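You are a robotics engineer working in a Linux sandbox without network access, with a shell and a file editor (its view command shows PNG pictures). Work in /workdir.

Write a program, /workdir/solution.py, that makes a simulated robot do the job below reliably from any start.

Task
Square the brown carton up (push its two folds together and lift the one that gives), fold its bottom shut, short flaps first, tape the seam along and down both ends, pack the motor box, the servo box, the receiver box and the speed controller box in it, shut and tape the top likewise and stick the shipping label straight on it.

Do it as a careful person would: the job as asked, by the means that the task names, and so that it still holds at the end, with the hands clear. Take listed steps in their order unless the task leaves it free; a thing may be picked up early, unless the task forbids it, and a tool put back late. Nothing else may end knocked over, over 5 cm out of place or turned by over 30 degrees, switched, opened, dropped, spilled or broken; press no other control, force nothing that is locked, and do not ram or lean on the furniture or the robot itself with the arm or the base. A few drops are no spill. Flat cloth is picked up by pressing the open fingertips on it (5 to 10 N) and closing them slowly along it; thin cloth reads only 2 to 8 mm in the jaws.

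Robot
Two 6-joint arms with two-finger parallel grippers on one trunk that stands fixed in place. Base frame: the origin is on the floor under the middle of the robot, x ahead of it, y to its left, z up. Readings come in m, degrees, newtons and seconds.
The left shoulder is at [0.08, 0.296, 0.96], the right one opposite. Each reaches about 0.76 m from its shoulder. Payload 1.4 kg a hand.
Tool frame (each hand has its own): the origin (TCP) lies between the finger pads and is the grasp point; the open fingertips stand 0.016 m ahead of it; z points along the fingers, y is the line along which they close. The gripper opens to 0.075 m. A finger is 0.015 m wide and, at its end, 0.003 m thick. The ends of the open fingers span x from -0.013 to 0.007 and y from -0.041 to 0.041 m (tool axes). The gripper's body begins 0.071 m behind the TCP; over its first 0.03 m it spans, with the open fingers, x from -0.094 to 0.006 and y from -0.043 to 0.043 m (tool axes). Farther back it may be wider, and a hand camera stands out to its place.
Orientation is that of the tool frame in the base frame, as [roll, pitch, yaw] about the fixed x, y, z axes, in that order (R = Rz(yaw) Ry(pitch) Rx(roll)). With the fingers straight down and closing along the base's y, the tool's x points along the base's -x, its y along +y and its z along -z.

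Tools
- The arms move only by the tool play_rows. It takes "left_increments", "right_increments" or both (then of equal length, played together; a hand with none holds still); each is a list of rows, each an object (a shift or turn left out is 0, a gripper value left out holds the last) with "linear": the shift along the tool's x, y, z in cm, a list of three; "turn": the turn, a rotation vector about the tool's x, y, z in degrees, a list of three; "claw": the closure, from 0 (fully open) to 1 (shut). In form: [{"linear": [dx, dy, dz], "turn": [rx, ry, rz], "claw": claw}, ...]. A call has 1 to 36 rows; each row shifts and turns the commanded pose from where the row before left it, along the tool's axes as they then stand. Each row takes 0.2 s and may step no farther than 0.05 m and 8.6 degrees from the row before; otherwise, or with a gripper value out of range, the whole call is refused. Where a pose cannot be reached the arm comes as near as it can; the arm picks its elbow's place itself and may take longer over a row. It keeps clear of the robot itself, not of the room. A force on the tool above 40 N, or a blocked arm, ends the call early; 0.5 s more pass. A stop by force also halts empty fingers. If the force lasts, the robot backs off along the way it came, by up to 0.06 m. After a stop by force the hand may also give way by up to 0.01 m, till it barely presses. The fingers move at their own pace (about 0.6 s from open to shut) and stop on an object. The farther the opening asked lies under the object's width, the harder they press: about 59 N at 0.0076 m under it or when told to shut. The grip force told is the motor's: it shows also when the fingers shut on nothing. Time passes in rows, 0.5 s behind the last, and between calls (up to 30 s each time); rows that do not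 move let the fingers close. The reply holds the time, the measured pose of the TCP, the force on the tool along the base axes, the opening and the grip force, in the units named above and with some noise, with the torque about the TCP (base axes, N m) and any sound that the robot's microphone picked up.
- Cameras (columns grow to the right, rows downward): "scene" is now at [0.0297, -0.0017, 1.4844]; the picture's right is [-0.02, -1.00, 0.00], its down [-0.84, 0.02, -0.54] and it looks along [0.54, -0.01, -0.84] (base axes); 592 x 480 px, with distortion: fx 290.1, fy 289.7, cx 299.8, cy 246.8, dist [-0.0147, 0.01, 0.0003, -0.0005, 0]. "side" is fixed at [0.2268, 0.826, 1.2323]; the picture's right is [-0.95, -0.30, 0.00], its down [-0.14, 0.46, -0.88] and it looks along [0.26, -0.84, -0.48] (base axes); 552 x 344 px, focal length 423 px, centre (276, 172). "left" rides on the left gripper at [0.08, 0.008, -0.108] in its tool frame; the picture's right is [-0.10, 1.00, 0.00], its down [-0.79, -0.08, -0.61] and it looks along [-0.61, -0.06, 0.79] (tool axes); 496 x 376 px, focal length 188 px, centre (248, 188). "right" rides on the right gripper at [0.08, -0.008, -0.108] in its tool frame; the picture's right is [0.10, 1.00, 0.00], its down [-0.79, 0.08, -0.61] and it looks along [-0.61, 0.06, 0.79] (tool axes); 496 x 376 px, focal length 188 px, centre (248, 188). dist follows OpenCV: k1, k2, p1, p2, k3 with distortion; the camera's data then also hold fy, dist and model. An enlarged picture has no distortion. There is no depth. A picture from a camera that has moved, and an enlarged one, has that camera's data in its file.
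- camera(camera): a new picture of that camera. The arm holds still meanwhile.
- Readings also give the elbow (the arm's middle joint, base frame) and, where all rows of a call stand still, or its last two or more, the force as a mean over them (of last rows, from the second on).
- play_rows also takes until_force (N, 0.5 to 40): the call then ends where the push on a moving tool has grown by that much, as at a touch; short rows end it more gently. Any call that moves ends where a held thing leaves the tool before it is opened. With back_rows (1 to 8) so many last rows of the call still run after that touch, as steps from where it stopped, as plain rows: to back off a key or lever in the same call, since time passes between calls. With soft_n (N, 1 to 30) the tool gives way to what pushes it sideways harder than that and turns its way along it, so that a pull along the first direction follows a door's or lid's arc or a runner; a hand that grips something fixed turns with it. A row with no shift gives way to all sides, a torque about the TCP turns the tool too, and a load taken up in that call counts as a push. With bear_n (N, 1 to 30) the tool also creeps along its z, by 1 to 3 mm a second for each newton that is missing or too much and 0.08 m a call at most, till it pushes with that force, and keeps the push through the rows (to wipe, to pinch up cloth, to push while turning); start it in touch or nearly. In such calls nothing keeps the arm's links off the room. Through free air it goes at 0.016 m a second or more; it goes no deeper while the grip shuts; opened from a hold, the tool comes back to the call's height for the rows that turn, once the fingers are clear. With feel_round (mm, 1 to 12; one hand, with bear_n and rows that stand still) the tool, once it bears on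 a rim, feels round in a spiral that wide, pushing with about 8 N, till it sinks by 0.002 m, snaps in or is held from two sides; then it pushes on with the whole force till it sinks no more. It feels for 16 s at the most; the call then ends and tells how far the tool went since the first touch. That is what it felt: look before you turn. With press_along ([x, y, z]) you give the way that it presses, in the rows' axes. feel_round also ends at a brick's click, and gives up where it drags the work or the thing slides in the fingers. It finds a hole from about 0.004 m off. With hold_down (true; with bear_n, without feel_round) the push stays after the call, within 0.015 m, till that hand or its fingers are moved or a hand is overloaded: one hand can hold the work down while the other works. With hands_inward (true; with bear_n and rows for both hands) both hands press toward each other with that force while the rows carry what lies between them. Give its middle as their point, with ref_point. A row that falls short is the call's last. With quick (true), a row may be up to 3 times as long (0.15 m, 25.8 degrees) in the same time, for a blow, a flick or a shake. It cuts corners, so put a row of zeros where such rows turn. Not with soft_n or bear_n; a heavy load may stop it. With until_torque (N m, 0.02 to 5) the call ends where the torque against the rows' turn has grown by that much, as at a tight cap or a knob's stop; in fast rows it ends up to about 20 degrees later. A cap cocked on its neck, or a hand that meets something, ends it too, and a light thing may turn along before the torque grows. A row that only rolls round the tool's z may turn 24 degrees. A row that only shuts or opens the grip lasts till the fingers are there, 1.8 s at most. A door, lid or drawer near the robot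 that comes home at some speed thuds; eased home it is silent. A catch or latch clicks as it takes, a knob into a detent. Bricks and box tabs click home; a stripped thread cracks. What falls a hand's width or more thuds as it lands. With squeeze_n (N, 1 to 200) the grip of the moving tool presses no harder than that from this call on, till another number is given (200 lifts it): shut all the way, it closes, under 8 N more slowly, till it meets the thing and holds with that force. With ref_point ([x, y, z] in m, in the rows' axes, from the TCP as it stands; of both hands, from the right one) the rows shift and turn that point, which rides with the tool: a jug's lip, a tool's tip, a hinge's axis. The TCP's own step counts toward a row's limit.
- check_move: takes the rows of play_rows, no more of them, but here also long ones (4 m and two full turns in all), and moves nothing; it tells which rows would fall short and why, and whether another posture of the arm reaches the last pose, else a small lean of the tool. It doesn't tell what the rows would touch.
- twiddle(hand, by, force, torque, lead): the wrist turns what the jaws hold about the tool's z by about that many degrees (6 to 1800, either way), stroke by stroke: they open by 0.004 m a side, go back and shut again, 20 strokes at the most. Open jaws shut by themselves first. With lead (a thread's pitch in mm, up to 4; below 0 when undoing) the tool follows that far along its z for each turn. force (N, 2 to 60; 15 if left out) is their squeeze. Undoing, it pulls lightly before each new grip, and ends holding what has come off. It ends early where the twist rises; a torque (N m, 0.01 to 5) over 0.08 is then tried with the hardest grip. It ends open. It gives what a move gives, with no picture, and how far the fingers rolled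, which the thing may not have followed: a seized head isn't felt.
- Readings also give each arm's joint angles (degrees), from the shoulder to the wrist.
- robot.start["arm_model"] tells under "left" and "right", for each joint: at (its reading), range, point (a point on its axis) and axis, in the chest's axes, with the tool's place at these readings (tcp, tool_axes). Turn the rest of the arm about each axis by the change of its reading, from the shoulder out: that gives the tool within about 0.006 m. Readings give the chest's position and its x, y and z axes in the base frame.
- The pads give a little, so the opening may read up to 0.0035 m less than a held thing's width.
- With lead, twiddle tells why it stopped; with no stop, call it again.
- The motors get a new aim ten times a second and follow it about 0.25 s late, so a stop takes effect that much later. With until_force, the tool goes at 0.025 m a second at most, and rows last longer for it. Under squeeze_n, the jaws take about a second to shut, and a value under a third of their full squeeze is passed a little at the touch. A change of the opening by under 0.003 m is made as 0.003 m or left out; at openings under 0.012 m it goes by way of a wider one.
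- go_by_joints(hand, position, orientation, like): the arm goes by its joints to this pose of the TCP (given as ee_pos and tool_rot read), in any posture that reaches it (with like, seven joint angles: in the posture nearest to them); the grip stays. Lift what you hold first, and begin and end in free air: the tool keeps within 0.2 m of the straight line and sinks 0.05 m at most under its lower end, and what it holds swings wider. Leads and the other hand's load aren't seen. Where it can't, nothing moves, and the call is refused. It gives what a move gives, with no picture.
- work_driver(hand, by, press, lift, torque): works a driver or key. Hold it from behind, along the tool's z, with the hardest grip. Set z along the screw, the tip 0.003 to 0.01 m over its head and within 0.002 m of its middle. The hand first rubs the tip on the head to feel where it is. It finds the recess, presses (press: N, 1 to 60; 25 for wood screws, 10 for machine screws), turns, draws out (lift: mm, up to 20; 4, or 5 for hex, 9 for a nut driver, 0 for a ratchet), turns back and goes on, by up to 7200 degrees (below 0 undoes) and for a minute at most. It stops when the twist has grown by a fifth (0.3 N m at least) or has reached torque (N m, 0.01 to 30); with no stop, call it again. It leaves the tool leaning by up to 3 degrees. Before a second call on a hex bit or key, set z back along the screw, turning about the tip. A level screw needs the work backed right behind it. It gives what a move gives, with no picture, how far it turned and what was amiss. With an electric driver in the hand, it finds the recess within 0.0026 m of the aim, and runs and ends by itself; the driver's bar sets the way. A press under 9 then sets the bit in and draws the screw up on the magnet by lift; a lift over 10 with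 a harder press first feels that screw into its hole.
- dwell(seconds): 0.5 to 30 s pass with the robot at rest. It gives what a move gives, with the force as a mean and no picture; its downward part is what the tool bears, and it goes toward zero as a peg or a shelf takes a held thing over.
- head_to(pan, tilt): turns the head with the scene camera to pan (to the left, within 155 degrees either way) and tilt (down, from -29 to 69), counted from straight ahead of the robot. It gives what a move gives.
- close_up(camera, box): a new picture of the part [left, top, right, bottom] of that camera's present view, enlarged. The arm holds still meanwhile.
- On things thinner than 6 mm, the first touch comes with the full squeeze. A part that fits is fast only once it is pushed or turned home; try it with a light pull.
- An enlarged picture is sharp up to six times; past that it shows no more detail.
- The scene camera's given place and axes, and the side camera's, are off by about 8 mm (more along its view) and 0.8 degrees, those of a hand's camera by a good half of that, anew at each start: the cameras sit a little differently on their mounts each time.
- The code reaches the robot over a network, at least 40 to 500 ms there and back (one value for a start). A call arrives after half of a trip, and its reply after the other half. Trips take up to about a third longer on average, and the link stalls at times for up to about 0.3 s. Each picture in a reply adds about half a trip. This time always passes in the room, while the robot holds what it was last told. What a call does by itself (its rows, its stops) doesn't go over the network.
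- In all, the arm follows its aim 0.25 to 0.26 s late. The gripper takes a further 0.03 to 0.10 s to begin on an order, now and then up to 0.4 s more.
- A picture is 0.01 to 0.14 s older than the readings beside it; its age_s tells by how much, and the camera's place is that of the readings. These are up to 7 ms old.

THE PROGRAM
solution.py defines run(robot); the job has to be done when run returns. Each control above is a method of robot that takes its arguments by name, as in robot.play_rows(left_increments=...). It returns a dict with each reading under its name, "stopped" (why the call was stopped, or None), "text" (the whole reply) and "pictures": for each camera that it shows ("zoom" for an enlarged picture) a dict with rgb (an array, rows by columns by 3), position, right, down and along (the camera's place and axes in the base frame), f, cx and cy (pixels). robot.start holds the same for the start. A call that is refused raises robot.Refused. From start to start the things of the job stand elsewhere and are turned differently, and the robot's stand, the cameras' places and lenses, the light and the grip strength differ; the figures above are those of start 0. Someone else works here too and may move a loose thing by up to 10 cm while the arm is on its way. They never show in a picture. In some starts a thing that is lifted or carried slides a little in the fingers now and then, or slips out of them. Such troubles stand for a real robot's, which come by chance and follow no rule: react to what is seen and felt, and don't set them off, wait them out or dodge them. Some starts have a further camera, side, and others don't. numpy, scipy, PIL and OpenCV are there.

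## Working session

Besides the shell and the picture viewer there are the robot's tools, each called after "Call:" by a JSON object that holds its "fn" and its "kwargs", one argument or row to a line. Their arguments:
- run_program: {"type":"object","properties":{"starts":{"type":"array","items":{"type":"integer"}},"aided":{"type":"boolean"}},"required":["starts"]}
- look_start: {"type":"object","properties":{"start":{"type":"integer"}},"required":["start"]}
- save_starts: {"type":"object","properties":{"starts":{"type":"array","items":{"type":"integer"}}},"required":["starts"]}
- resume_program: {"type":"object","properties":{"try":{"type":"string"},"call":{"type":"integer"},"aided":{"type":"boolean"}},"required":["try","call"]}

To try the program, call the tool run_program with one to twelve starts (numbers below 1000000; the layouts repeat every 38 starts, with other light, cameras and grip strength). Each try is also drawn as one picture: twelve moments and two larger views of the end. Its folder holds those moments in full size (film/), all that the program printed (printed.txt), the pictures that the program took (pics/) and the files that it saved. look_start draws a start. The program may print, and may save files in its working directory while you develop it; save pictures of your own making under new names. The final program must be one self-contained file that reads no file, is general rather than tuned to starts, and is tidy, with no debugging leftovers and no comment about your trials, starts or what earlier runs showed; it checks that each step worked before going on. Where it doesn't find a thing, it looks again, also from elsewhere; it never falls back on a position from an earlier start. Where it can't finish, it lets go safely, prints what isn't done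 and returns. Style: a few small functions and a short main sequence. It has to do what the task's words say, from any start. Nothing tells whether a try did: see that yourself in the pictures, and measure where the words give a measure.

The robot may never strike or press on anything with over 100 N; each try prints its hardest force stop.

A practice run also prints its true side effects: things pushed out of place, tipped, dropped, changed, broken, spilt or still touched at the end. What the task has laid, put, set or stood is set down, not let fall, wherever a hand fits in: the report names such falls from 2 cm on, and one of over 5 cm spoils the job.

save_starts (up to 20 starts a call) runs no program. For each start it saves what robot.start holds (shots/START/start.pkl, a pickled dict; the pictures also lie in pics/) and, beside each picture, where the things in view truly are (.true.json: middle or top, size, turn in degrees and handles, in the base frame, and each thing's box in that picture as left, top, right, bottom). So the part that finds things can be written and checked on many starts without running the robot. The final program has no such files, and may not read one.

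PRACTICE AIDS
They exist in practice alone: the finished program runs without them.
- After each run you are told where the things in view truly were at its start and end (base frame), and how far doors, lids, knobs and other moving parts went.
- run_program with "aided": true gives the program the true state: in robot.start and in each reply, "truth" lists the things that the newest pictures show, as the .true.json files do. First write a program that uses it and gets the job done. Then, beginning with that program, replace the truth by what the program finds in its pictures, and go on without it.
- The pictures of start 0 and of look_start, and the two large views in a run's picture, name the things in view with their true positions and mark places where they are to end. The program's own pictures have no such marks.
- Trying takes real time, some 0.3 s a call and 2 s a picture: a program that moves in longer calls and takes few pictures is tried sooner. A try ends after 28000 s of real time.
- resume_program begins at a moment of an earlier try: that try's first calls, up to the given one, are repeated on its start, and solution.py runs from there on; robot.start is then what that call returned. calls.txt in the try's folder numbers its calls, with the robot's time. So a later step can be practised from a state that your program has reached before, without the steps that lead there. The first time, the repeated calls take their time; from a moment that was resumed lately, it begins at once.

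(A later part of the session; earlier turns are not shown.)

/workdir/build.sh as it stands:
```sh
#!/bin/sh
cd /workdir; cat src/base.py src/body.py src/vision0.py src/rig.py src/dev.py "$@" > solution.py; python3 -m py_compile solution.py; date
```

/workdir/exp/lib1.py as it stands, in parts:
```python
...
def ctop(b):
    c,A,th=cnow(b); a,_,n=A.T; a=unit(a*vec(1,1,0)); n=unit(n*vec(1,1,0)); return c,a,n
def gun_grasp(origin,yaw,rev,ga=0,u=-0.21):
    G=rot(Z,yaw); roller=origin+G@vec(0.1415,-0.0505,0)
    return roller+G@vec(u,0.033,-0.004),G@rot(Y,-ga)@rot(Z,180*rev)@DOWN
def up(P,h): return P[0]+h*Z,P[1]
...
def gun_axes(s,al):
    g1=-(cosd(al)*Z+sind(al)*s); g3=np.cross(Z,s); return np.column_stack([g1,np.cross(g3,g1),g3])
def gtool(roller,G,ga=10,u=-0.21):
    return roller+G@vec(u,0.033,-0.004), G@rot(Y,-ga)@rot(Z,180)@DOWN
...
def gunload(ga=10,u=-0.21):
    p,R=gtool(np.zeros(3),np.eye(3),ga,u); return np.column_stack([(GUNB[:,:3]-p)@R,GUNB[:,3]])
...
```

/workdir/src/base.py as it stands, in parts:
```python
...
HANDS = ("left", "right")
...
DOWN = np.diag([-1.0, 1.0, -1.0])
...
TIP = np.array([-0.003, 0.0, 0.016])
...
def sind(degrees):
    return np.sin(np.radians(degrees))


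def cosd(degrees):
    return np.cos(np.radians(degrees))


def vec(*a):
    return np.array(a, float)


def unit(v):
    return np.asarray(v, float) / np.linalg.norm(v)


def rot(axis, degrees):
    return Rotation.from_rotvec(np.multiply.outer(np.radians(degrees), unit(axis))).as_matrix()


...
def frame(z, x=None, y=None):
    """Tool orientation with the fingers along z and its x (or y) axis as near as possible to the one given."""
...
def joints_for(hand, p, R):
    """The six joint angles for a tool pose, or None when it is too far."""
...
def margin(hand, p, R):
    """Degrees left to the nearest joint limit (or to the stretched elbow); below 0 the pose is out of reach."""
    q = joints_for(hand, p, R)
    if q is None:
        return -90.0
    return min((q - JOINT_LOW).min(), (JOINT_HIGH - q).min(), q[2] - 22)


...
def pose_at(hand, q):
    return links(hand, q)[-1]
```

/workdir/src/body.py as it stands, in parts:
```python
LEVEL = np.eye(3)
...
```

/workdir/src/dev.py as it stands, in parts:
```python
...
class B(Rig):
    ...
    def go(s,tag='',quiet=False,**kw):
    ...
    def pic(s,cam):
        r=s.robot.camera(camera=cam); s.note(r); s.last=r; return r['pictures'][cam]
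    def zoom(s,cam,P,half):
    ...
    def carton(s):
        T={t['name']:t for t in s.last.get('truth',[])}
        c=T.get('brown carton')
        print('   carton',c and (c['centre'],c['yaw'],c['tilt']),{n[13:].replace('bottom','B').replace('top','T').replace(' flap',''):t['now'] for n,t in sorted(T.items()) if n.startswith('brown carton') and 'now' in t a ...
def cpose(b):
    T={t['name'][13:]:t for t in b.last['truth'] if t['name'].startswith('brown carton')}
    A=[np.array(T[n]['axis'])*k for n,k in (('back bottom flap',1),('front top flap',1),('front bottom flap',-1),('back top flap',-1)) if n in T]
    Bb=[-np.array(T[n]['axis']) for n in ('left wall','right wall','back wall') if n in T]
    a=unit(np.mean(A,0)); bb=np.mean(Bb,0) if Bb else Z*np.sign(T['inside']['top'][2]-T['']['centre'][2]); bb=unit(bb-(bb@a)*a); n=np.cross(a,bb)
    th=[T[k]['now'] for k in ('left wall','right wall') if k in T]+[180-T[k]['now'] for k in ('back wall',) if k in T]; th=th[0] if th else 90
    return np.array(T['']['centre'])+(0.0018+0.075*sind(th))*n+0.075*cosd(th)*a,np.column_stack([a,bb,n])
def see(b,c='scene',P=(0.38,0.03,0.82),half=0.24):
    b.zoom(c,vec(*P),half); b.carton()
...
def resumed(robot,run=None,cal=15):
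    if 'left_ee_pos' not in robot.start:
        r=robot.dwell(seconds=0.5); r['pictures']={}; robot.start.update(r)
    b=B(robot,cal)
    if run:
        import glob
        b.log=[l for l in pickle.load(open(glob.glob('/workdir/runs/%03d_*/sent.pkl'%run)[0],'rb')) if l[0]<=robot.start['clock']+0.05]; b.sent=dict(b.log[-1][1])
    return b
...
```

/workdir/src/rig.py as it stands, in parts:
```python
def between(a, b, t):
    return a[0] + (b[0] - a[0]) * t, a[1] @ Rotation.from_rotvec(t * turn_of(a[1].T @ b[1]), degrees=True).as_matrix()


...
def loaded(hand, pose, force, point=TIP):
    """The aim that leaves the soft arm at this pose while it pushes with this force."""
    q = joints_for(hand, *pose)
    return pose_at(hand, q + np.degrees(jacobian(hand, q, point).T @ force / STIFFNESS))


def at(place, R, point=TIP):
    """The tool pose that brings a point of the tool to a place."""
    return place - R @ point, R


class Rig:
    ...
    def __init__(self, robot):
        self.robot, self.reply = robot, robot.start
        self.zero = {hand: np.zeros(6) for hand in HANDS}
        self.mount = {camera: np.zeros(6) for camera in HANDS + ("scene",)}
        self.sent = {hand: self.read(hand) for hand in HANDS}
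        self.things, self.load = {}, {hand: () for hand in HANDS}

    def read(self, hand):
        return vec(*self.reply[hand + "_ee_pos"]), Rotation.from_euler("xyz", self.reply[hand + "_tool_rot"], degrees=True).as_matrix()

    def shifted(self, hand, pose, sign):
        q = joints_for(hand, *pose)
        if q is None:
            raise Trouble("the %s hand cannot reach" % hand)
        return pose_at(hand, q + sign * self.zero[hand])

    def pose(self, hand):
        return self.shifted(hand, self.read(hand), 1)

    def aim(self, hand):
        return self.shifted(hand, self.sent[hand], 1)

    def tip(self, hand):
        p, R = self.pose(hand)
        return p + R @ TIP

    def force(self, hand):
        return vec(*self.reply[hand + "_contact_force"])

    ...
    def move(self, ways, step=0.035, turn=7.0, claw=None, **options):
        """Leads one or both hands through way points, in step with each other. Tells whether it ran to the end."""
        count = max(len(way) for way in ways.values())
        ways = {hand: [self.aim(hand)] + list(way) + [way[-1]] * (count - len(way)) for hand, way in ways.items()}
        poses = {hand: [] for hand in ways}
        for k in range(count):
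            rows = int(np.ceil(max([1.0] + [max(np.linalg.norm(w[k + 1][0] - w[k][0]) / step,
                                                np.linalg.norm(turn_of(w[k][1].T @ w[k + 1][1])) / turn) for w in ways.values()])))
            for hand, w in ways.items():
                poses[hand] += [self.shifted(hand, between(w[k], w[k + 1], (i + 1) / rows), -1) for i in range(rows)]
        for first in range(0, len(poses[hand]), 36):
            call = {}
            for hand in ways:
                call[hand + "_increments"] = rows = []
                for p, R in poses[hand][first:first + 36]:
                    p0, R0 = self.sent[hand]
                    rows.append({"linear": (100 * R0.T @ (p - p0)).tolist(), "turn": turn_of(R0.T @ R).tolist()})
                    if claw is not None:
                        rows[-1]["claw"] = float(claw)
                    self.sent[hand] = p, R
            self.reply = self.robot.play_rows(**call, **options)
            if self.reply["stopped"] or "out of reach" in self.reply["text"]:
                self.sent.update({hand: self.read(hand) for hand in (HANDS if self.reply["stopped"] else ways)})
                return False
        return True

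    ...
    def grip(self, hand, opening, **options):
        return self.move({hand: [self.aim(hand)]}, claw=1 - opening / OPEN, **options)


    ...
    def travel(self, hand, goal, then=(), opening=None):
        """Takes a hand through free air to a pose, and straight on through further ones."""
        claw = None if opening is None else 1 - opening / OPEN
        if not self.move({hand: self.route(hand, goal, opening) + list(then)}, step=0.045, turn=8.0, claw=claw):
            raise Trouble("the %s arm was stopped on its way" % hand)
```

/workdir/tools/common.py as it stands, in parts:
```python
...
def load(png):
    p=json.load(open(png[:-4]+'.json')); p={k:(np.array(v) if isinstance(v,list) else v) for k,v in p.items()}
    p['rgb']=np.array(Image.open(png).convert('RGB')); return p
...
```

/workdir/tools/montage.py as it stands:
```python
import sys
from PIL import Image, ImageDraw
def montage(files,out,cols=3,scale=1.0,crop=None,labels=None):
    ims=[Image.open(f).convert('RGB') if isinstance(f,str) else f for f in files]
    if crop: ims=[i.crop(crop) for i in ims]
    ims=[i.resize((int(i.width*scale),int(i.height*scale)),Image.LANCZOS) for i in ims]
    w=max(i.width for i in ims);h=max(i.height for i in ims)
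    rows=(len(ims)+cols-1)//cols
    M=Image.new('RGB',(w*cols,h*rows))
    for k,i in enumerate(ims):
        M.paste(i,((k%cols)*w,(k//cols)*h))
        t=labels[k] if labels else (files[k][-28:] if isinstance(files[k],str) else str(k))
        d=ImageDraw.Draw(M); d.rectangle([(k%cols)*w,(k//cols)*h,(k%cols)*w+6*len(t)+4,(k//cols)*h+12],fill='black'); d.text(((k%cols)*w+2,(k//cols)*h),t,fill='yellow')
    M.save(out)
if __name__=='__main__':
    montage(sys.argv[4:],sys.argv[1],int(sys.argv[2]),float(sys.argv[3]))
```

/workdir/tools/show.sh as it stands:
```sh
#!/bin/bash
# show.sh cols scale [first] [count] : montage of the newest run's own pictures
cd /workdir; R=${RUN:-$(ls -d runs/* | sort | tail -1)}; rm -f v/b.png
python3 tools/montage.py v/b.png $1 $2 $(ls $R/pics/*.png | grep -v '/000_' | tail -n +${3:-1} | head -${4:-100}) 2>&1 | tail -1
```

View /workdir/v/b.png

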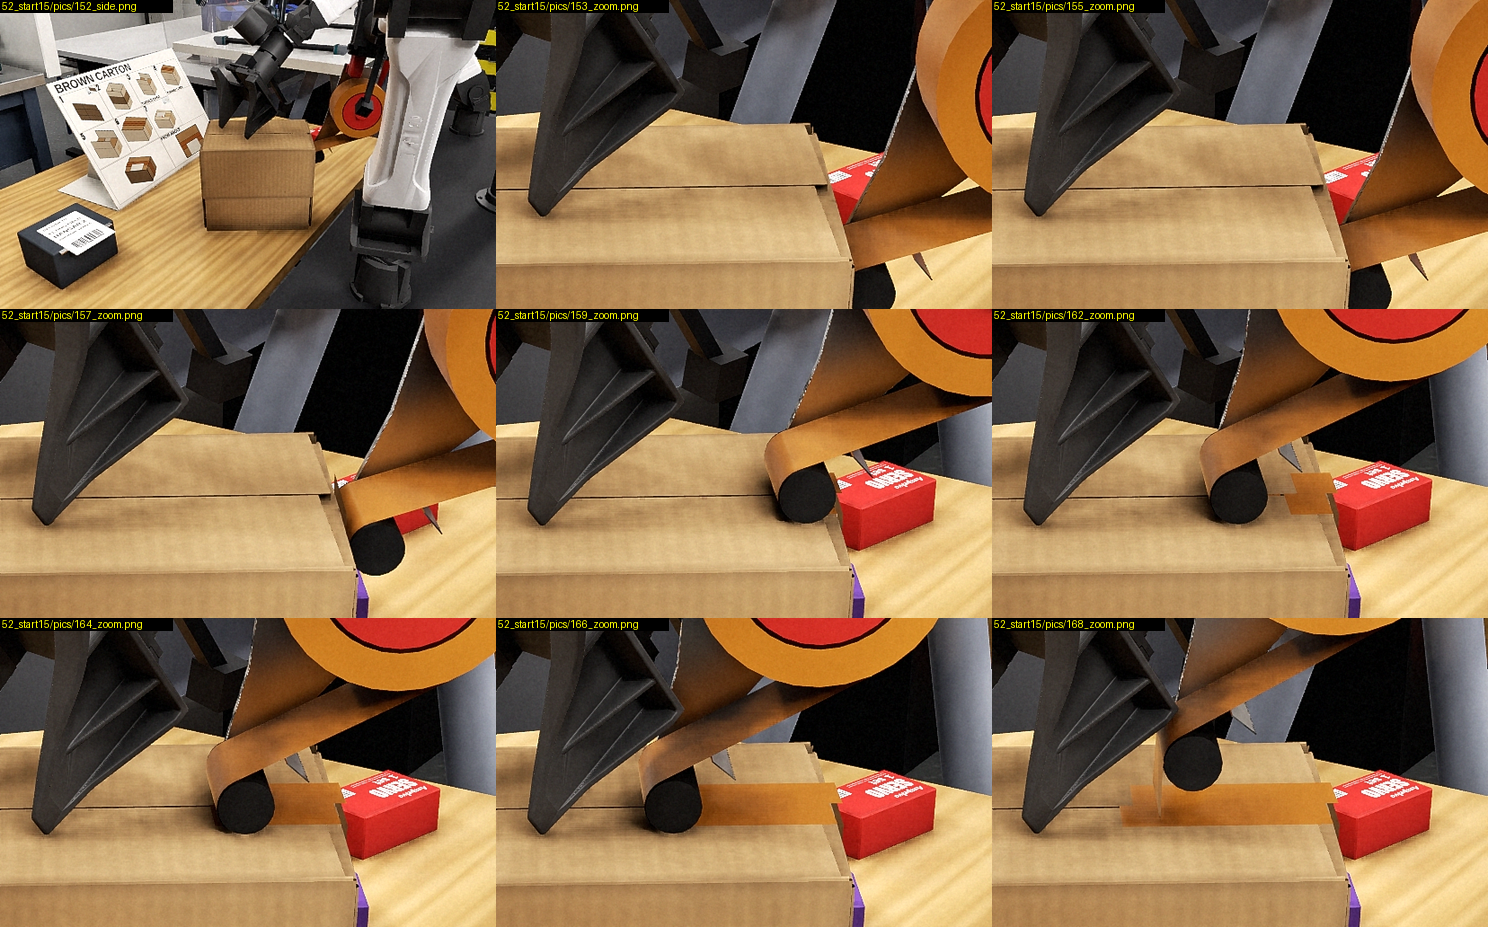

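```bash
cd /workdir; python3 - <<'EOF'
from PIL import Image
ims=[Image.open(f'runs/052_start15/pics/{k}_zoom.png').crop((130,60,500,300)).resize((740,480),Image.LANCZOS) for k in (159,162,164,168)]
o=Image.new('RGB',(1480,960))
for i,m in enumerate(ims): o.paste(m,(740*(i%2),480*(i//2)))
o.save('v/b.png')
EOF
```

```text
(no output)
```

View /workdir/v/b.png

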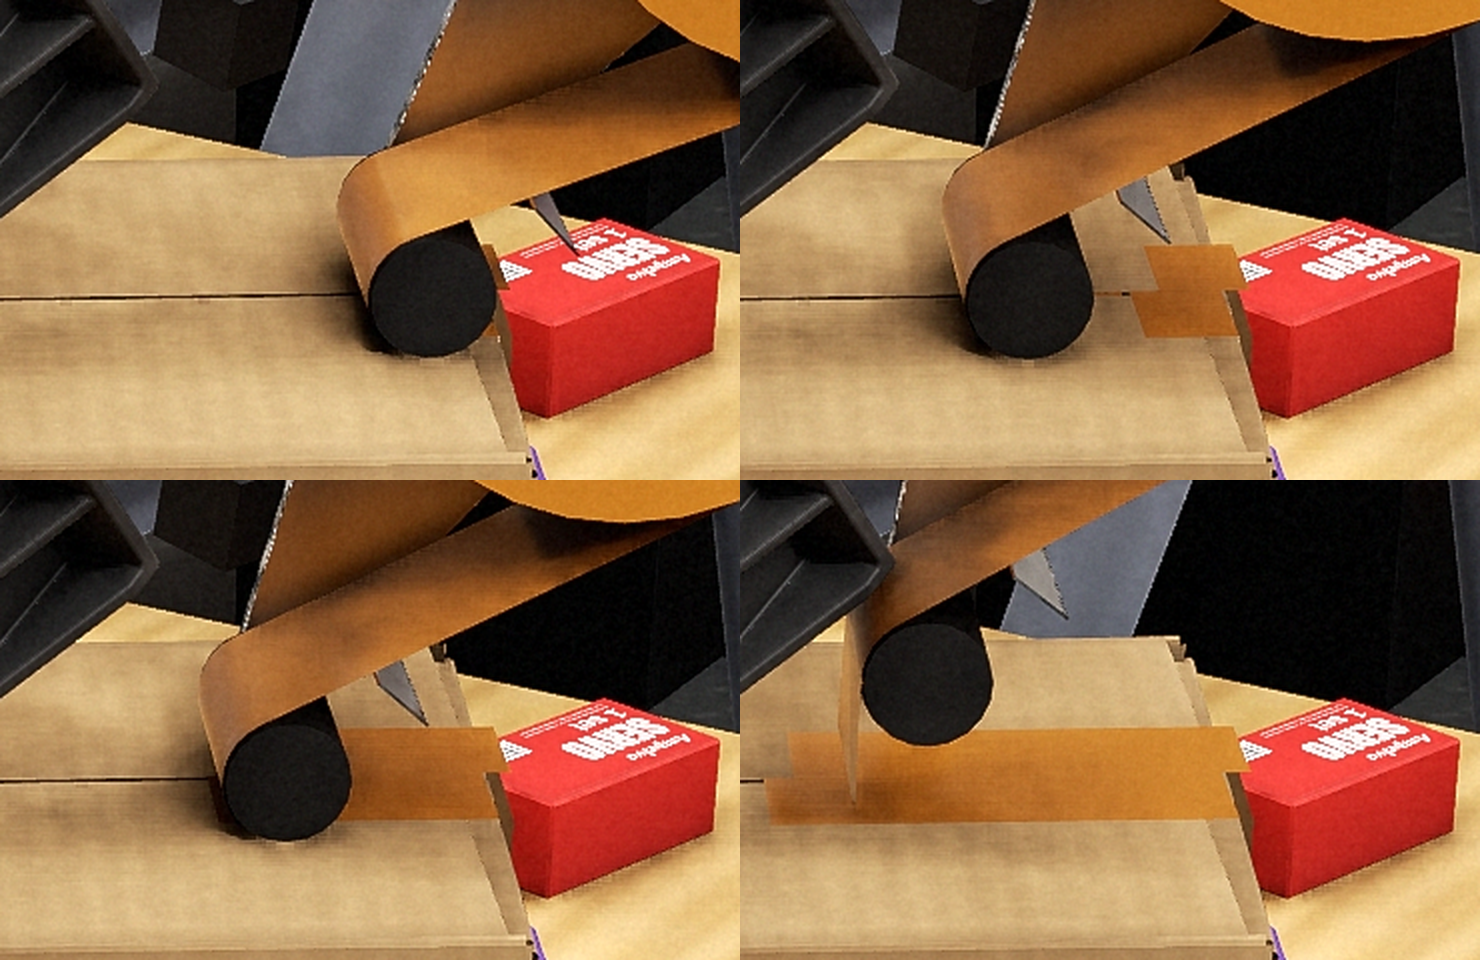

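View /workdir/runs/052_start15/film.png

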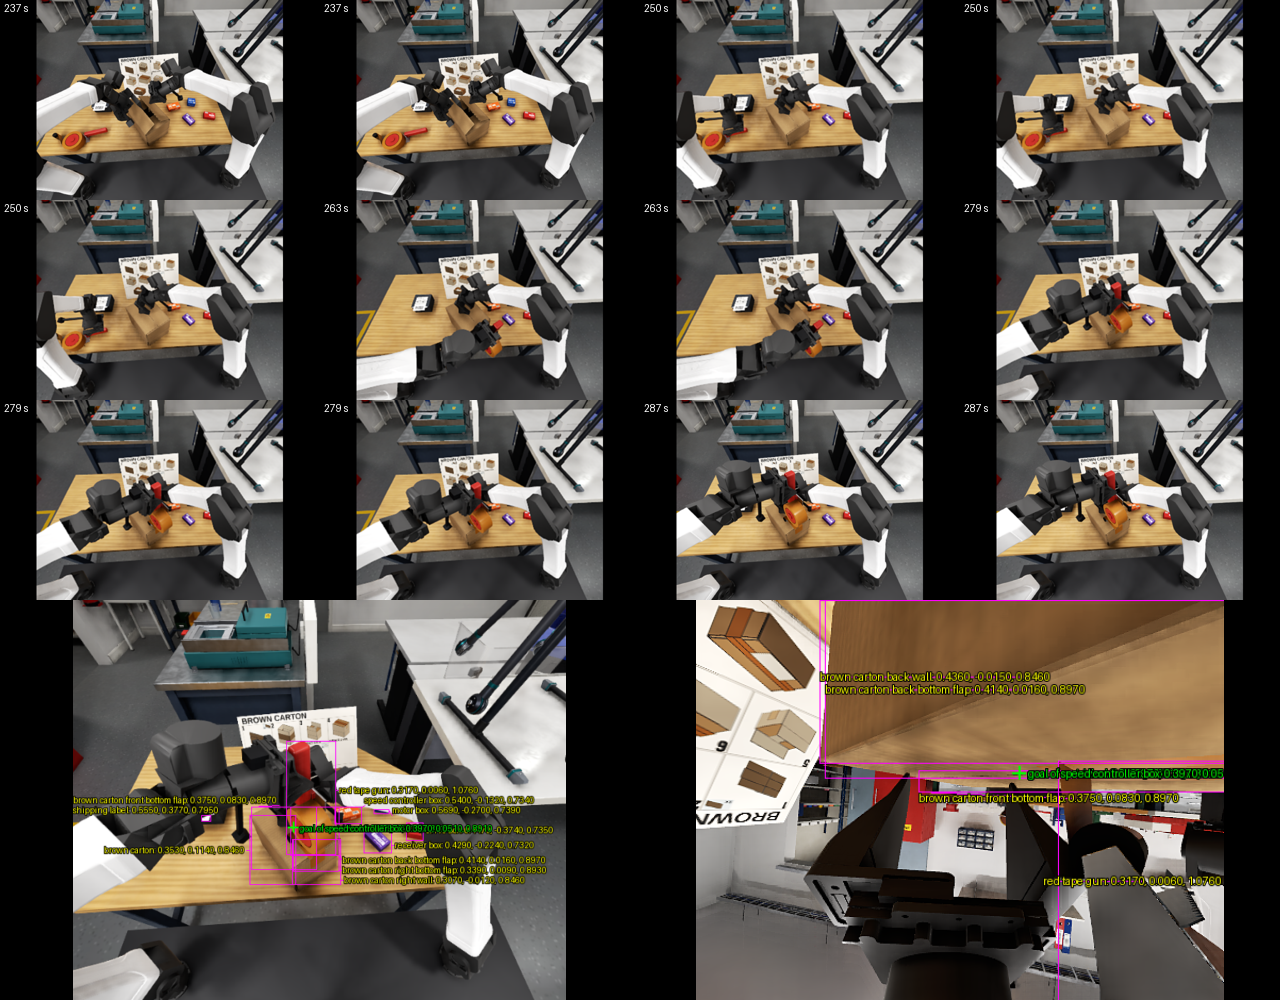

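```bash
cd /workdir; cat > exp/e28.py <<'EOF'
def run(robot):
    b=resumed(robot,51)
    top=vec(0.3953,0.0483,0.897); s=vec(0.8211,0.5708,0); n=np.cross(s,Z); T=top+0.002*Z
    off=joints_for('left',*b.aim('left'))-joints_for('left',*b.pose('left')); print(off)
    p,R=gtool(np.zeros(3),np.eye(3)); RO=-p@R; side=[0.0]
    def L(d,dz,al,F=0*Z): return pose_at('left',off+joints_for('left',*loaded('left',gtool(T+d*s+dz*Z+side[0]*n,gun_axes(s,al)),F,RO)))
    def rep(tag,d=None,fix=True):
        p,R=b.pose('left'); q=p+R@RO-T; G=R@gtool(np.zeros(3),np.eye(3))[1].T
        print(tag,'roller',(1000*vec(q@s,q@n,q[2])).round(1),'al',np.degrees(np.arctan2(-G[:,0]@s,-G[2,0])).round(1),'axis',(G[:,2]@s).round(3),G[2,2].round(3),b.force('left'),b.force('right'),'margin',margin('left',*b.aim('left')).round(0))
        if fix: side[0]-=0.7*q@n
        if d is not None: b.zoom('side',top+d*s,0.13); b.carton()
    b.move({'left':[L(-0.116,-0.04,-8,6*s)]},step=0.008); rep('wall')
    b.move({'left':[L(-0.116,-0.002,-8,6*s)]},step=0.008); rep('up')
    b.move({'left':[L(-0.118,0.0,-8),L(-0.118,0.022,-8),L(-0.095,0.022,-6),L(-0.095,0.012,-6,-8*Z)]},step=0.008); rep('corner')
    b.move({'left':[L(-0.035,0.012,0,-8*Z)]},step=0.01); rep('top',-0.05)
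    p,R=b.pose('right'); b.go('lift',right=[(p+0.03*Z,R),(p+0.04*Z+0.12*n,R)],quiet=True); rep('free',0)
    b.move({'left':[L(0.035,0.012,15,-8*Z)]},step=0.01); rep('top',0)
    b.move({'left':[L(0.10,0.012,35,-8*Z)]},step=0.01); rep('top',0.05)
    c,a,_=ctop(b); top=vec(*c[:2],0.897); T=top+0.002*Z; print(top)
    b.things['carton']=[(c-0.038*Z,cpose(b)[1],vec(0.109,0.09,0.0785))]; b.load['left']=gunload()
    lam=30; Rc=frame(-Z*cosd(lam)+s*sind(lam),x=n); inner=vec(-0.003,0.039*np.sign(Rc[:,1]@s),0.016)
    C=lambda dd,dz,F=0*Z: loaded('right',at(T+(-0.1086+0.0765*cosd(lam)+dd)*s+dz*Z+0.02*n,Rc,inner),F,inner)
    b.travel('right',C(-0.02,0.03)); b.go('clamp',right=[C(-0.01,0.005),C(0,0,-10*Z)],step=0.01); see(b)
    b.move({'left':[L(0.105,0.014,38),L(0.128,0.014,48),L(0.128,-0.008,55)]},step=0.008); rep('out',0.08)
    b.move({'left':[L(0.118,-0.008,55,-6*s)],'right':[C(0,0,-10*Z+5*s)]},step=0.008); rep('wall2',0.08)
    b.move({'left':[L(0.118,-0.045,58,-6*s)]},step=0.008); rep('down',0.08)
    for al in (45,35,25):
        b.move({'left':[L(0.118,-0.045,al,-6*s)]},step=0.008,turn=4); rep('tilt',0.08)
    b.move({'left':[L(0.13,-0.045,25),L(0.16,-0.045,25)],'right':[C(0,0,-10*Z)]},step=0.008); rep('away',0.08)
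EOF
./build.sh exp/lib1.py exp/e28.py
```

```text
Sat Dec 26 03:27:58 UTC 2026
```

Call:
{"fn": "resume_program", "kwargs": {
  "try": "runs/051_start15",
  "call": 114,
  "aided": true
}}

```text
start 15: the program ran to its end; ended at 316 s after 30 calls; force stops 0; side effects: spares carton back bottom is still touched; spares gun is still touched; picture: runs/053_start15/film.png
truly, at the start (base frame, m): brown carton middle [0.373, 0.127, 0.722], turned -94.0 degrees; motor box middle [0.569, -0.27, 0.739], turned -101.0 degrees; brown carton inside top [0.328, 0.13, 0.798], turned -94.0 degrees; servo box middle [0.447, -0.374, 0.735], turned 75.0 degrees; receiver box middle [0.429, -0.224, 0.732], turned 34.0 degrees; speed controller box middle [0.54, -0.132, 0.734], turned -75.0 degrees; shipping label middle [0.555, 0.377, 0.795], turned -91.0 degrees; brown carton left wall middle [0.375, 0.157, 0.728], turned to 2.0 degrees (shut 90.0, open 0.0); brown carton left bottom flap middle [0.29, 0.162, 0.728], turned to 0.0 degrees (shut 90.0, open 0.0); brown carton front bottom flap middle [0.284, 0.133, 0.722], turned to 0.0 degrees (shut 90.0, open 0.0); brown carton left top flap middle [0.46, 0.152, 0.728], turned to 0.0 degrees (shut 90.0, open 0.0); brown carton front top flap middle [0.462, 0.122, 0.722], turned to 0.0 degrees (shut 90.0, open 0.0); brown carton back wall middle [0.364, -0.022, 0.731], turned to 178.0 degrees (shut 90.0, open 0.0); brown carton back bottom flap middle [0.275, -0.017, 0.731], turned to 0.0 degrees (shut 90.0, open 0.0); brown carton back top flap middle [0.452, -0.028, 0.731], turned to 0.0 degrees (shut 90.0, open 0.0); brown carton right wall middle [0.362, -0.053, 0.724], turned to 2.0 degrees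 (shut 90.0, open 0.0)
truly, at the end (base frame, m): brown carton middle [0.367, 0.12, 0.846], turned -144.0 degrees; motor box middle [0.569, -0.27, 0.739], turned -101.0 degrees; brown carton inside top [0.412, 0.058, 0.891], turned -144.0 degrees; servo box middle [0.447, -0.374, 0.735], turned 75.0 degrees; receiver box middle [0.429, -0.224, 0.732], turned 34.0 degrees; speed controller box middle [0.54, -0.132, 0.734], turned -75.0 degrees; shipping label middle [0.555, 0.377, 0.795], turned -91.0 degrees; brown carton right bottom flap middle [0.355, 0.014, 0.893], turned to 90.1 degrees (shut 90.0, open 0.0); brown carton right wall middle [0.323, -0.007, 0.846], turned to 87.7 degrees (shut 90.0, open 0.0); brown carton back bottom flap middle [0.43, 0.023, 0.897], turned to 90.3 degrees (shut 90.0, open 0.0); red tape gun middle [0.556, 0.164, 1.002], turned -141.0 degrees; brown carton front bottom flap middle [0.389, 0.089, 0.897], turned to 90.3 degrees (shut 90.0, open 0.0); brown carton back wall middle [0.452, -0.008, 0.846], turned to 92.3 degrees (shut 90.0, open 0.0); brown carton right top flap middle [0.323, -0.007, 0.761], turned to -0.0 degrees (shut 90.0, open 0.0); brown carton left bottom flap middle [0.464, 0.097, 0.893], turned to 90.0 degrees (shut 90.0, open 0.0); brown carton back top flap middle [0.452, -0.007, 0.758], turned to 1.3 degrees (shut 90.0, open 0.0)
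truly, parts that move: brown carton left wall turns from 90 (shut) to 0 (open) degrees: 2 at the start, 2 to 87.7 on the way, 87.7 at the end; brown carton left bottom flap turns from 90 (shut) to 0 (open) degrees: 0 at the start, 0 to 90.1 on the way, 90 at the end; brown carton front bottom flap turns from 90 (shut) to 0 (open) degrees: 0 at the start, 0 to 90.3 on the way, 90.3 at the end; brown carton left top flap turns from 90 (shut) to 0 (open) degrees: 0 at the start, 0 to 1.1 on the way, 1.1 at the end; brown carton front top flap turns from 90 (shut) to 0 (open) degrees: 0 at the start, 0 to 0.5 on the way, 0.5 at the end; brown carton back wall turns from 90 (shut) to 0 (open) degrees: 178 at the start, 92.3 to 178 on the way, 92.3 at the end; brown carton back bottom flap turns from 90 (shut) to 0 (open) degrees: 0 at the start, 0 to 90.3 on the way, 90.3 at the end; brown carton back top flap turns from 90 (shut) to 0 (open) degrees: 0 at the start, 0 to 1.3 on the way, 1.3 at the end
p, rip, rip']
top roller [45.5  2.8  8.4] al 13.7 axis -0.005 -0.0 [-3.9  0.2 -1. ] [-3.2 -1.1 -0.8] margin 47.0
   carton ([0.354, 0.113, 0.846], -145.0, 90) {'back B': 90.3, 'front B': 90.3, 'left B': 90.0, 'left wall': 87.7, 'right B': 90.1, 'right wall': 87.7}
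    ['heard: rip, rip']
top roller [128.    9.5   7.7] al 30.0 axis -0.019 -0.032 [-3.5  0.4  3.1] [-2.7 -0.7 -1.5] margin 29.0
   carton ([0.367, 0.122, 0.858], -145.0, 90) {'back B': 90.2, 'front B': 90.3, 'left B': 90.0, 'left wall': 87.7, 'right B': 90.1, 'right wall': 87.7}
[0.4087 0.0575 0.897 ]
clamp r t=294.6 at [ 0.3474 -0.0163  0.8922] err [15.9  8.6 18. ] rot [ 2.4 -5.6 -0.4] F [-6.4, -3.7, 14.6] gap 0.075 
   carton ([0.363, 0.117, 0.846], -144.0, 90) {'back B': 90.3, 'front B': 90.3, 'left B': 90.0, 'right B': 90.1, 'right wall': 87.7}
out roller [154.4   2.6 -24.9] al 48.4 axis -0.013 -0.027 [ 9.2  1.  -2.8] [-5.4 -3.7 14.9] margin 17.0
   carton ([0.363, 0.117, 0.846], -144.0, 90) {'back B': 90.3, 'front B': 90.3, 'left B': 90.0, 'right B': 90.1, 'right wall': 87.7}
wall2 roller [121.2  -8.1 -14.2] al 53.3 axis 0.025 -0.016 [14.2  4.3 -3.8] [-5.8 -5.  10.4] margin 13.0
   carton ([0.367, 0.119, 0.846], -144.0, 90) {'back B': 90.3, 'front B': 90.3, 'left B': 90.0, 'right B': 90.1, 'right wall': 87.7}
down roller [121.1  -3.2 -51.2] al 56.1 axis 0.027 -0.018 [ 2.9  2.1 -2.4] [-6.  -3.6 11.1] margin 13.0
   carton ([0.367, 0.119, 0.846], -144.0, 90) {'back B': 90.3, 'front B': 90.3, 'left B': 90.0, 'right B': 90.1, 'right wall': 87.7}
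tilt roller [120.4  -0.1 -50.8] al 44.3 axis 0.021 -0.012 [ 9.6  3.4 -5.1] [-5.9 -3.2  9.9] margin 17.0
   carton ([0.367, 0.119, 0.846], -144.0, 90) {'back B': 90.3, 'front B': 90.3, 'left B': 90.0, 'right B': 90.1, 'right wall': 87.7}
    ['heard: snap']
tilt roller [123.5   0.9 -49.1] al 33.7 axis 0.014 -0.013 [12.5  4.8 -2.7] [-3.4 -3.1 10.8] margin 21.0
   carton ([0.367, 0.119, 0.846], -144.0, 90) {'back B': 90.3, 'front B': 90.3, 'left B': 90.0, 'right B': 90.1, 'right wall': 87.7}
tilt roller [126.4   4.1 -47.2] al 23.5 axis 0.003 -0.018 [ 4.2  4.2 -5.1] [-4.3 -3.  10. ] margin 25.0
   carton ([0.367, 0.119, 0.846], -144.0, 90) {'back B': 90.3, 'front B': 90.3, 'left B': 90.0, 'right B': 90.1, 'right wall': 87.7}
away roller [183.5   3.4 -48.3] al 21.1 axis -0.014 -0.019 [-8.2 -0.6 -5.4] [-2.7  0.   9. ] margin 27.0
   carton ([0.367, 0.12, 0.846], -144.0, 90) {'back B': 90.3, 'front B': 90.3, 'left B': 90.0, 'right B': 90.1, 'right wall': 87.7}
```

```bash
cd /workdir; tools/show.sh 3 0.9 3 12; head -30 runs/053*/printed.txt | cut -c1-200
```

```text
[ 0.3624  0.3233 -0.5568 -4.342   0.5273 -0.1   ]
    ['heard: rip']
wall roller [-110.7    0.6  -39.1] al -9.0 axis -0.005 -0.003 [-3.6 -6.2 -1.6] [-0.9  0.  15.5] margin 39.0
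    ['heard: rip']
up roller [-110.2   -2.1   -3.5] al -9.0 axis -0.005 0.004 [-4.2 -2.9 -7.5] [-1.1  0.  15.2] margin 46.0
    ['heard: rip']
corner roller [-93.3  -1.3   9.5] al -6.1 axis -0.003 0.009 [-0.3 -1.2  5.7] [-1.5 -0.6 14.2] margin 49.0
    ['heard: rip, rip']
top roller [-35.6   1.3   8.7] al 0.2 axis 0.001 0.005 [-2.9 -0.3  2.5] [-0.9 -0.7 15. ] margin 51.0
   carton ([0.354, 0.113, 0.846], -145.0, 90) {'back B': 90.3, 'front B': 90.3, 'left B': 90.1, 'left wall': 87.7, 'right B': 90.1, 'right wall': 87.7}
free roller [-35.3   1.3   8.7] al 0.2 axis -0.001 0.005 [-2.3  1.1  1.9] [-7.2 -1.9 -0.4] margin 51.0
   carton ([0.354, 0.113, 0.846], -145.0, 90) {'back B': 90.3, 'front B': 90.3, 'left B': 90.0, 'left wall': 87.7, 'right B': 90.1, 'right wall': 87.7}
    ['heard: rip, rip, rip']
top roller [45.5  2.8  8.4] al 13.7 axis -0.005 -0.0 [-3.9  0.2 -1. ] [-3.2 -1.1 -0.8] margin 47.0
   carton ([0.354, 0.113, 0.846], -145.0, 90) {'back B': 90.3, 'front B': 90.3, 'left B': 90.0, 'left wall': 87.7, 'right B': 90.1, 'right wall': 87.7}
    ['heard: rip, rip']
top roller [128.    9.5   7.7] al 30.0 axis -0.019 -0.032 [-3.5  0.4  3.1] [-2.7 -0.7 -1.5] margin 29.0
   carton ([0.367, 0.122, 0.858], -145.0, 90) {'back B': 90.2, 'front B': 90.3, 'left B': 90.0, 'left wall': 87.7, 'right B': 90.1, 'right wall': 87.7}
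[0.4087 0.0575 0.897 ]
clamp r t=294.6 at [ 0.3474 -0.0163  0.8922] err [15.9  8.6 18. ] rot [ 2.4 -5.6 -0.4] F [-6.4, -3.7, 14.6] gap 0.075 
   carton ([0.363, 0.117, 0.846], -144.0, 90) {'back B': 90.3, 'front B': 90.3, 'left B': 90.0, 'right B': 90.1, 'right wall': 87.7}
out roller [154.4   2.6 -24.9] al 48.4 axis -0.013 -0.027 [ 9.2  1.  -2.8] [-5.4 -3.7 14.9] margin 17.0
   carton ([0.363, 0.117, 0.846], -144.0, 90) {'back B': 90.3, 'front B': 90.3, 'left B': 90.0, 'right B': 90.1, 'right wall': 87.7}
wall2 roller [121.2  -8.1 -14.2] al 53.3 axis 0.025 -0.016 [14.2  4.3 -3.8] [-5.8 -5.  10.4] margin 13.0
   carton ([0.367, 0.119, 0.846], -144.0, 90) {'back B': 90.3, 'front B': 90.3, 'left B': 90.0, 'right B': 90.1, 'right wall': 87.7}
down roller [121.1  -3.2 -51.2] al 56.1 axis 0.027 -0.018 [ 2.9  2.1 -2.4] [-6.  -3.6 11.1] margin 13.0
   carton ([0.367, 0.119, 0.846], -144.0, 90) {'back B': 90.3, 'front B': 90.3, 'left B': 90.0, 'right B': 90.1, 'right wall': 87.7}
tilt roller [120.4  -0.1 -50.8] al 44.3 axis 0.021 -0.012 [ 9.6  3.4 -5.1] [-5.9 -3.2  9.9] margin 17.0
   carton ([0.367, 0.119, 0.846], -144.0, 90) {'back B': 90.3, 'front B': 90.3, 'left B': 90.0, 'right B': 90.1, 'right wall': 87.7}
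    ['heard: snap']
```

View /workdir/v/b.png

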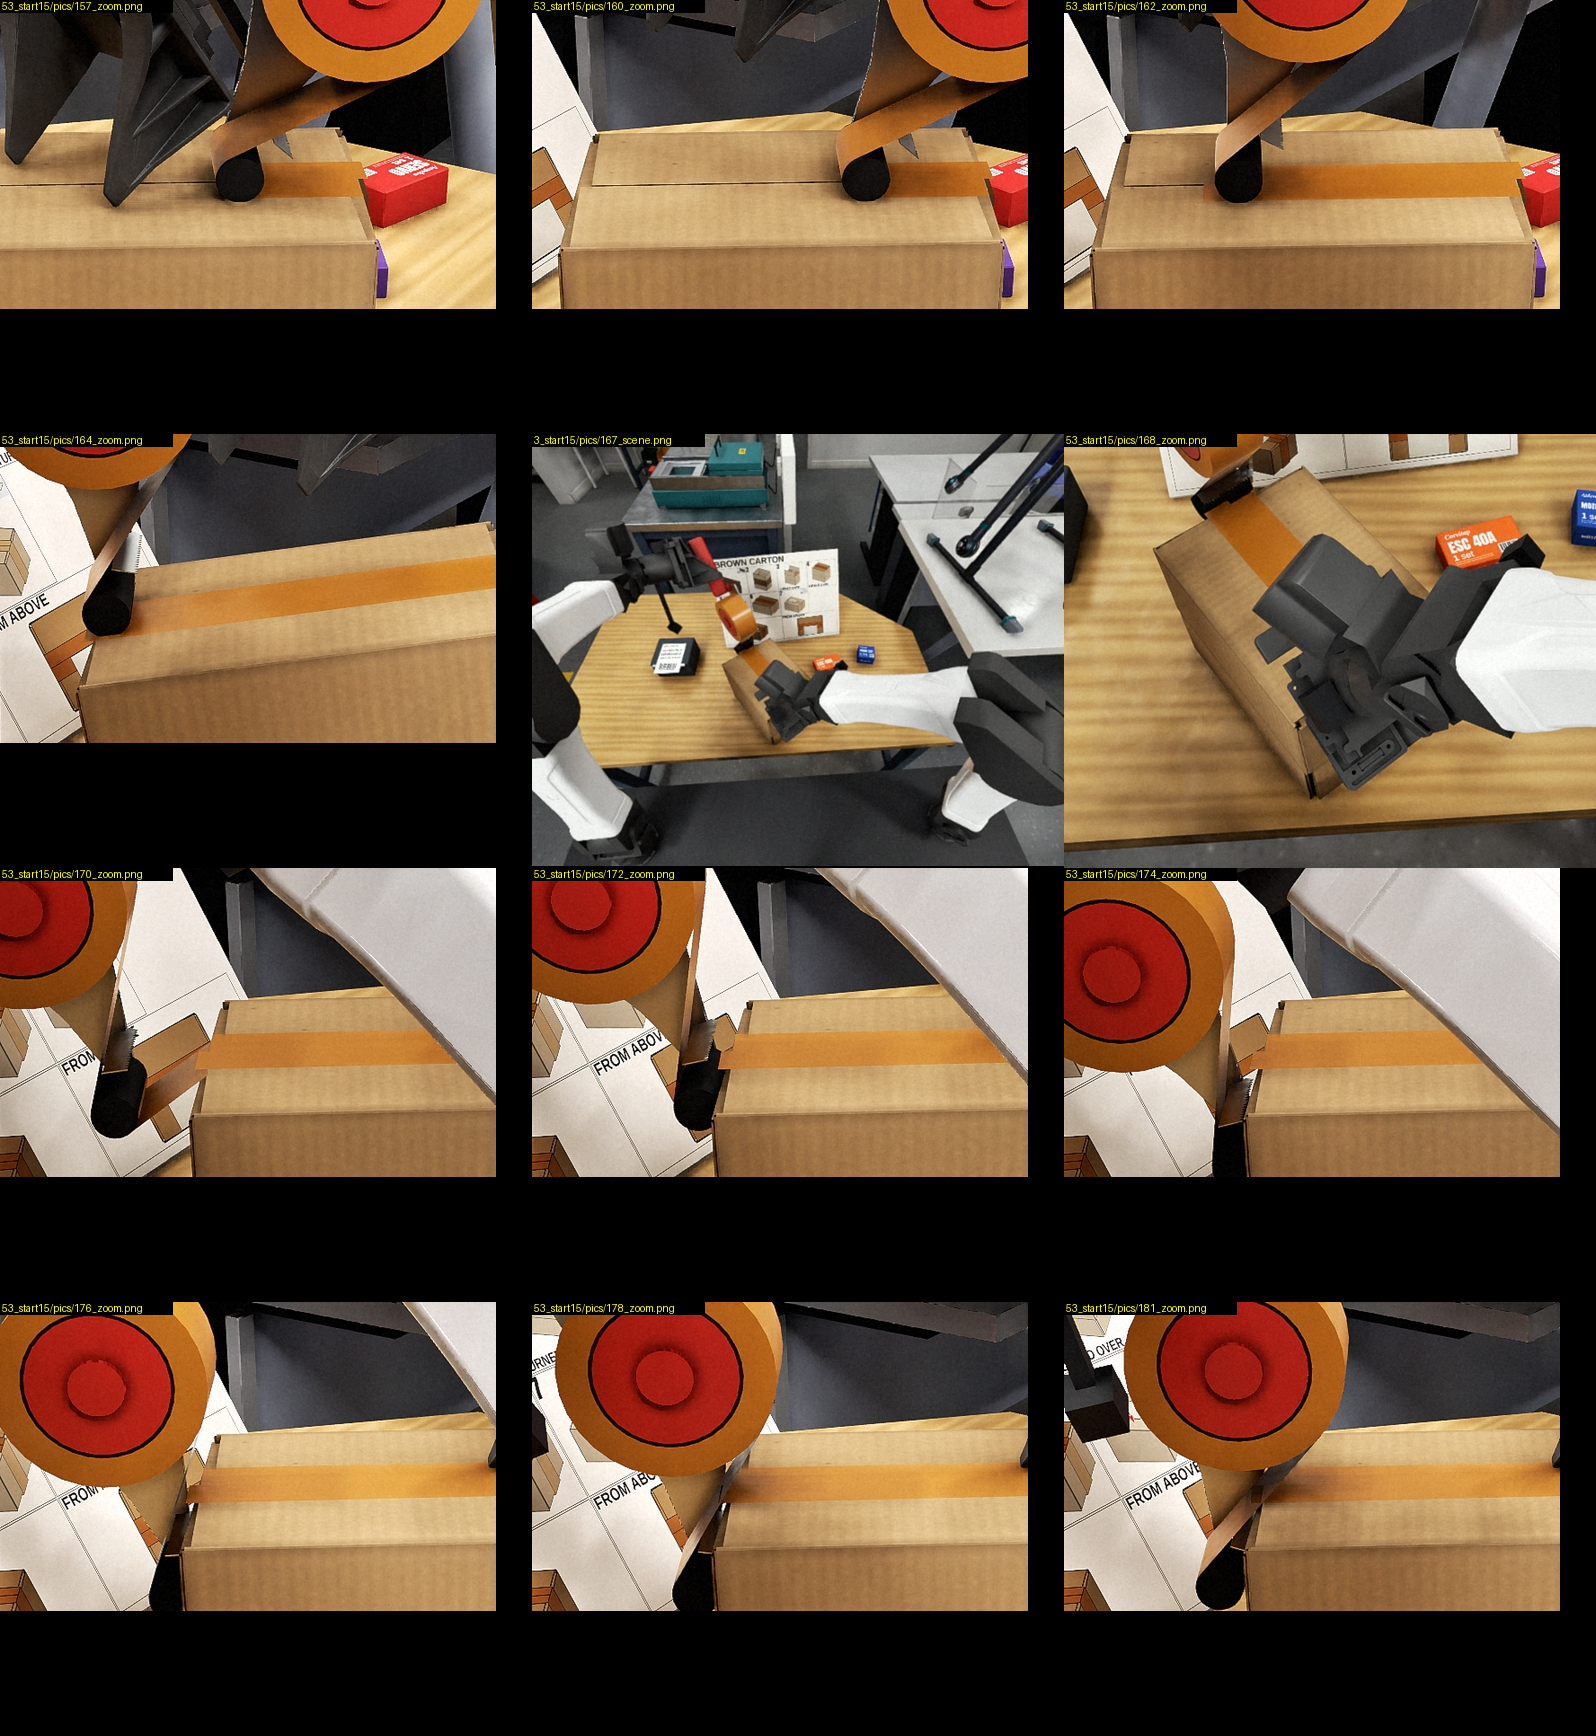

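```bash
cd /workdir; python3 - <<'EOF'
import re
s=open('src/rig.py').read()
s=s.replace('''        self.things, self.load = {}, {hand: () for hand in HANDS}
''','''        self.things, self.load = {}, {hand: () for hand in HANDS}
        self.weight = {hand: (0.0, TIP) for hand in HANDS}
''')
s=s.replace('''    def aim(self, hand):
        return self.shifted(hand, self.sent[hand], 1)
''','''    def aim(self, hand):
        return loaded(hand, self.shifted(hand, self.sent[hand], 1), -self.weight[hand][0] * Z, self.weight[hand][1])

    def order(self, hand, pose):
        return self.shifted(hand, loaded(hand, pose, self.weight[hand][0] * Z, self.weight[hand][1]), -1)
''')
s=s.replace('''ways = {hand: [self.aim(hand)] + list(way) + [way[-1]] * (count - len(way)) for hand, way in ways.items()}''',
'''ways = {hand: [self.sent[hand]] + [self.order(hand, way[min(k, len(way) - 1)]) for k in range(count)] for hand, way in ways.items()}''')
s=s.replace('''[self.shifted(hand, between(w[k], w[k + 1], (i + 1) / rows), -1) for i in range(rows)]''','''[between(w[k], w[k + 1], (i + 1) / rows) for i in range(rows)]''')
open('src/rig.py','w').write(s)
EOF
cat > exp/e29.py <<'EOF'
def run(robot):
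    b=resumed(robot,51)
    top=vec(0.3953,0.0483,0.897); s=vec(0.8211,0.5708,0); n=np.cross(s,Z); T=top+0.002*Z
    p,R=gtool(np.zeros(3),np.eye(3)); RO=-p@R; side=[0.0]
    b.weight['left']=(4.0,(vec(-0.125,0.04,0)-p)@R)
    def L(d,dz,al,F=0*Z): return loaded('left',gtool(T+d*s+dz*Z+side[0]*n,gun_axes(s,al)),F,RO)
    def rep(tag,d=None,fix=True):
        p,R=b.pose('left'); q=p+R@RO-T; G=R@gtool(np.zeros(3),np.eye(3))[1].T
        print(tag,'roller',(1000*vec(q@s,q@n,q[2])).round(1),'al',np.degrees(np.arctan2(-G[:,0]@s,-G[2,0])).round(1),'dq',(joints_for('left',*b.aim('left'))-joints_for('left',p,R)).round(1),b.force('left'),b.force('right'))
        if fix: side[0]-=0.7*q@n
        if d is not None: b.zoom('side',top+d*s,0.13); b.carton()
    b.move({'left':[L(-0.15,-0.02,-8),L(-0.14,-0.04,-8)]},step=0.008); rep('air')
    b.move({'left':[L(-0.116,-0.04,-8,6*s)]},step=0.008); rep('wall')
    b.move({'left':[L(-0.116,-0.002,-8,6*s)]},step=0.008); rep('up')
    b.move({'left':[L(-0.118,0.0,-8),L(-0.118,0.022,-8),L(-0.095,0.022,-6),L(-0.095,0.012,-6,-8*Z)]},step=0.008); rep('corner')
    b.move({'left':[L(-0.035,0.012,0,-8*Z)]},step=0.01); rep('top')
    p,R=b.pose('right'); b.go('lift',right=[(p+0.03*Z,R),(p+0.04*Z+0.12*n,R)],quiet=True)
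    b.move({'left':[L(0.06,0.012,25,-8*Z)]},step=0.01); rep('top',0)
    c,a,_=ctop(b); top=vec(*c[:2],0.897); T=top+0.002*Z; print(top)
    b.things['carton']=[(c-0.038*Z,cpose(b)[1],vec(0.109,0.09,0.0785))]; b.load['left']=gunload()
    lam=30; Rc=frame(-Z*cosd(lam)+s*sind(lam),x=n); inner=vec(-0.003,0.039*np.sign(Rc[:,1]@s),0.016)
    C=lambda dd,dz,F=0*Z: loaded('right',at(T+(-0.1086+0.0765*cosd(lam)+dd)*s+dz*Z+0.0*n,Rc,inner),F,inner)
    b.travel('right',C(-0.02,0.03)); b.go('clamp',right=[C(-0.01,0.005),C(0,0,-10*Z)],step=0.01)
    b.move({'left':[L(0.10,0.012,35,-8*Z)]},step=0.01); rep('top',0.05)
    b.move({'left':[L(0.10,0.016,38),L(0.135,0.016,50),L(0.135,-0.008,60)]},step=0.008); rep('out',0.08)
    b.move({'left':[L(0.118,-0.008,60,-6*s)],'right':[C(0,0,-10*Z+4*s)]},step=0.008); rep('wall2',0.08)
    b.move({'left':[L(0.118,-0.06,60,-6*s)]},step=0.008); rep('down',0.08)
    for al in (45,35):
        b.move({'left':[L(0.118,-0.06,al,-6*s)]},step=0.008,turn=4); rep('tilt')
    b.move({'left':[L(0.13,-0.06,35),L(0.16,-0.06,35)],'right':[C(0,0,-10*Z)]},step=0.008); rep('away',0.08)
    b.go('lift',right=[C(-0.01,0.03),C(-0.03,0.06)],quiet=True)
    b.travel('right',(vec(0.25,-0.25,0.98),DOWN))
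    o,gy=vec(0.332,0.463,0.749),102; G=gun_grasp(o,gy,1,10)
    b.things['feeder']=[(vec(0.575,0.377,0.757),LEVEL,vec(0.07,0.065,0.04))]; b.things['card']=[(vec(0.70,0.02,0.83),rot(Z,-3),vec(0.09,0.19,0.12))]
    b.travel('left',up(G,0.08)); b.go('down',left=[up(G,0.01),G],step=0.015); b.weight['left']=(0,TIP); b.go('rest',left=[G]); b.grip('left',0.06); b.go('up',left=[up(G,0.08)],quiet=True); b.load['left']=()
    see(b)
    P=top+0.1086*s-0.02*Z; Rv=frame(unit(-0.35*s+n*0.5-Z*0.8),x=-n)
    b.pic('left')
EOF
./build.sh exp/lib1.py exp/e29.py
```

```text
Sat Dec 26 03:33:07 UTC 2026
```

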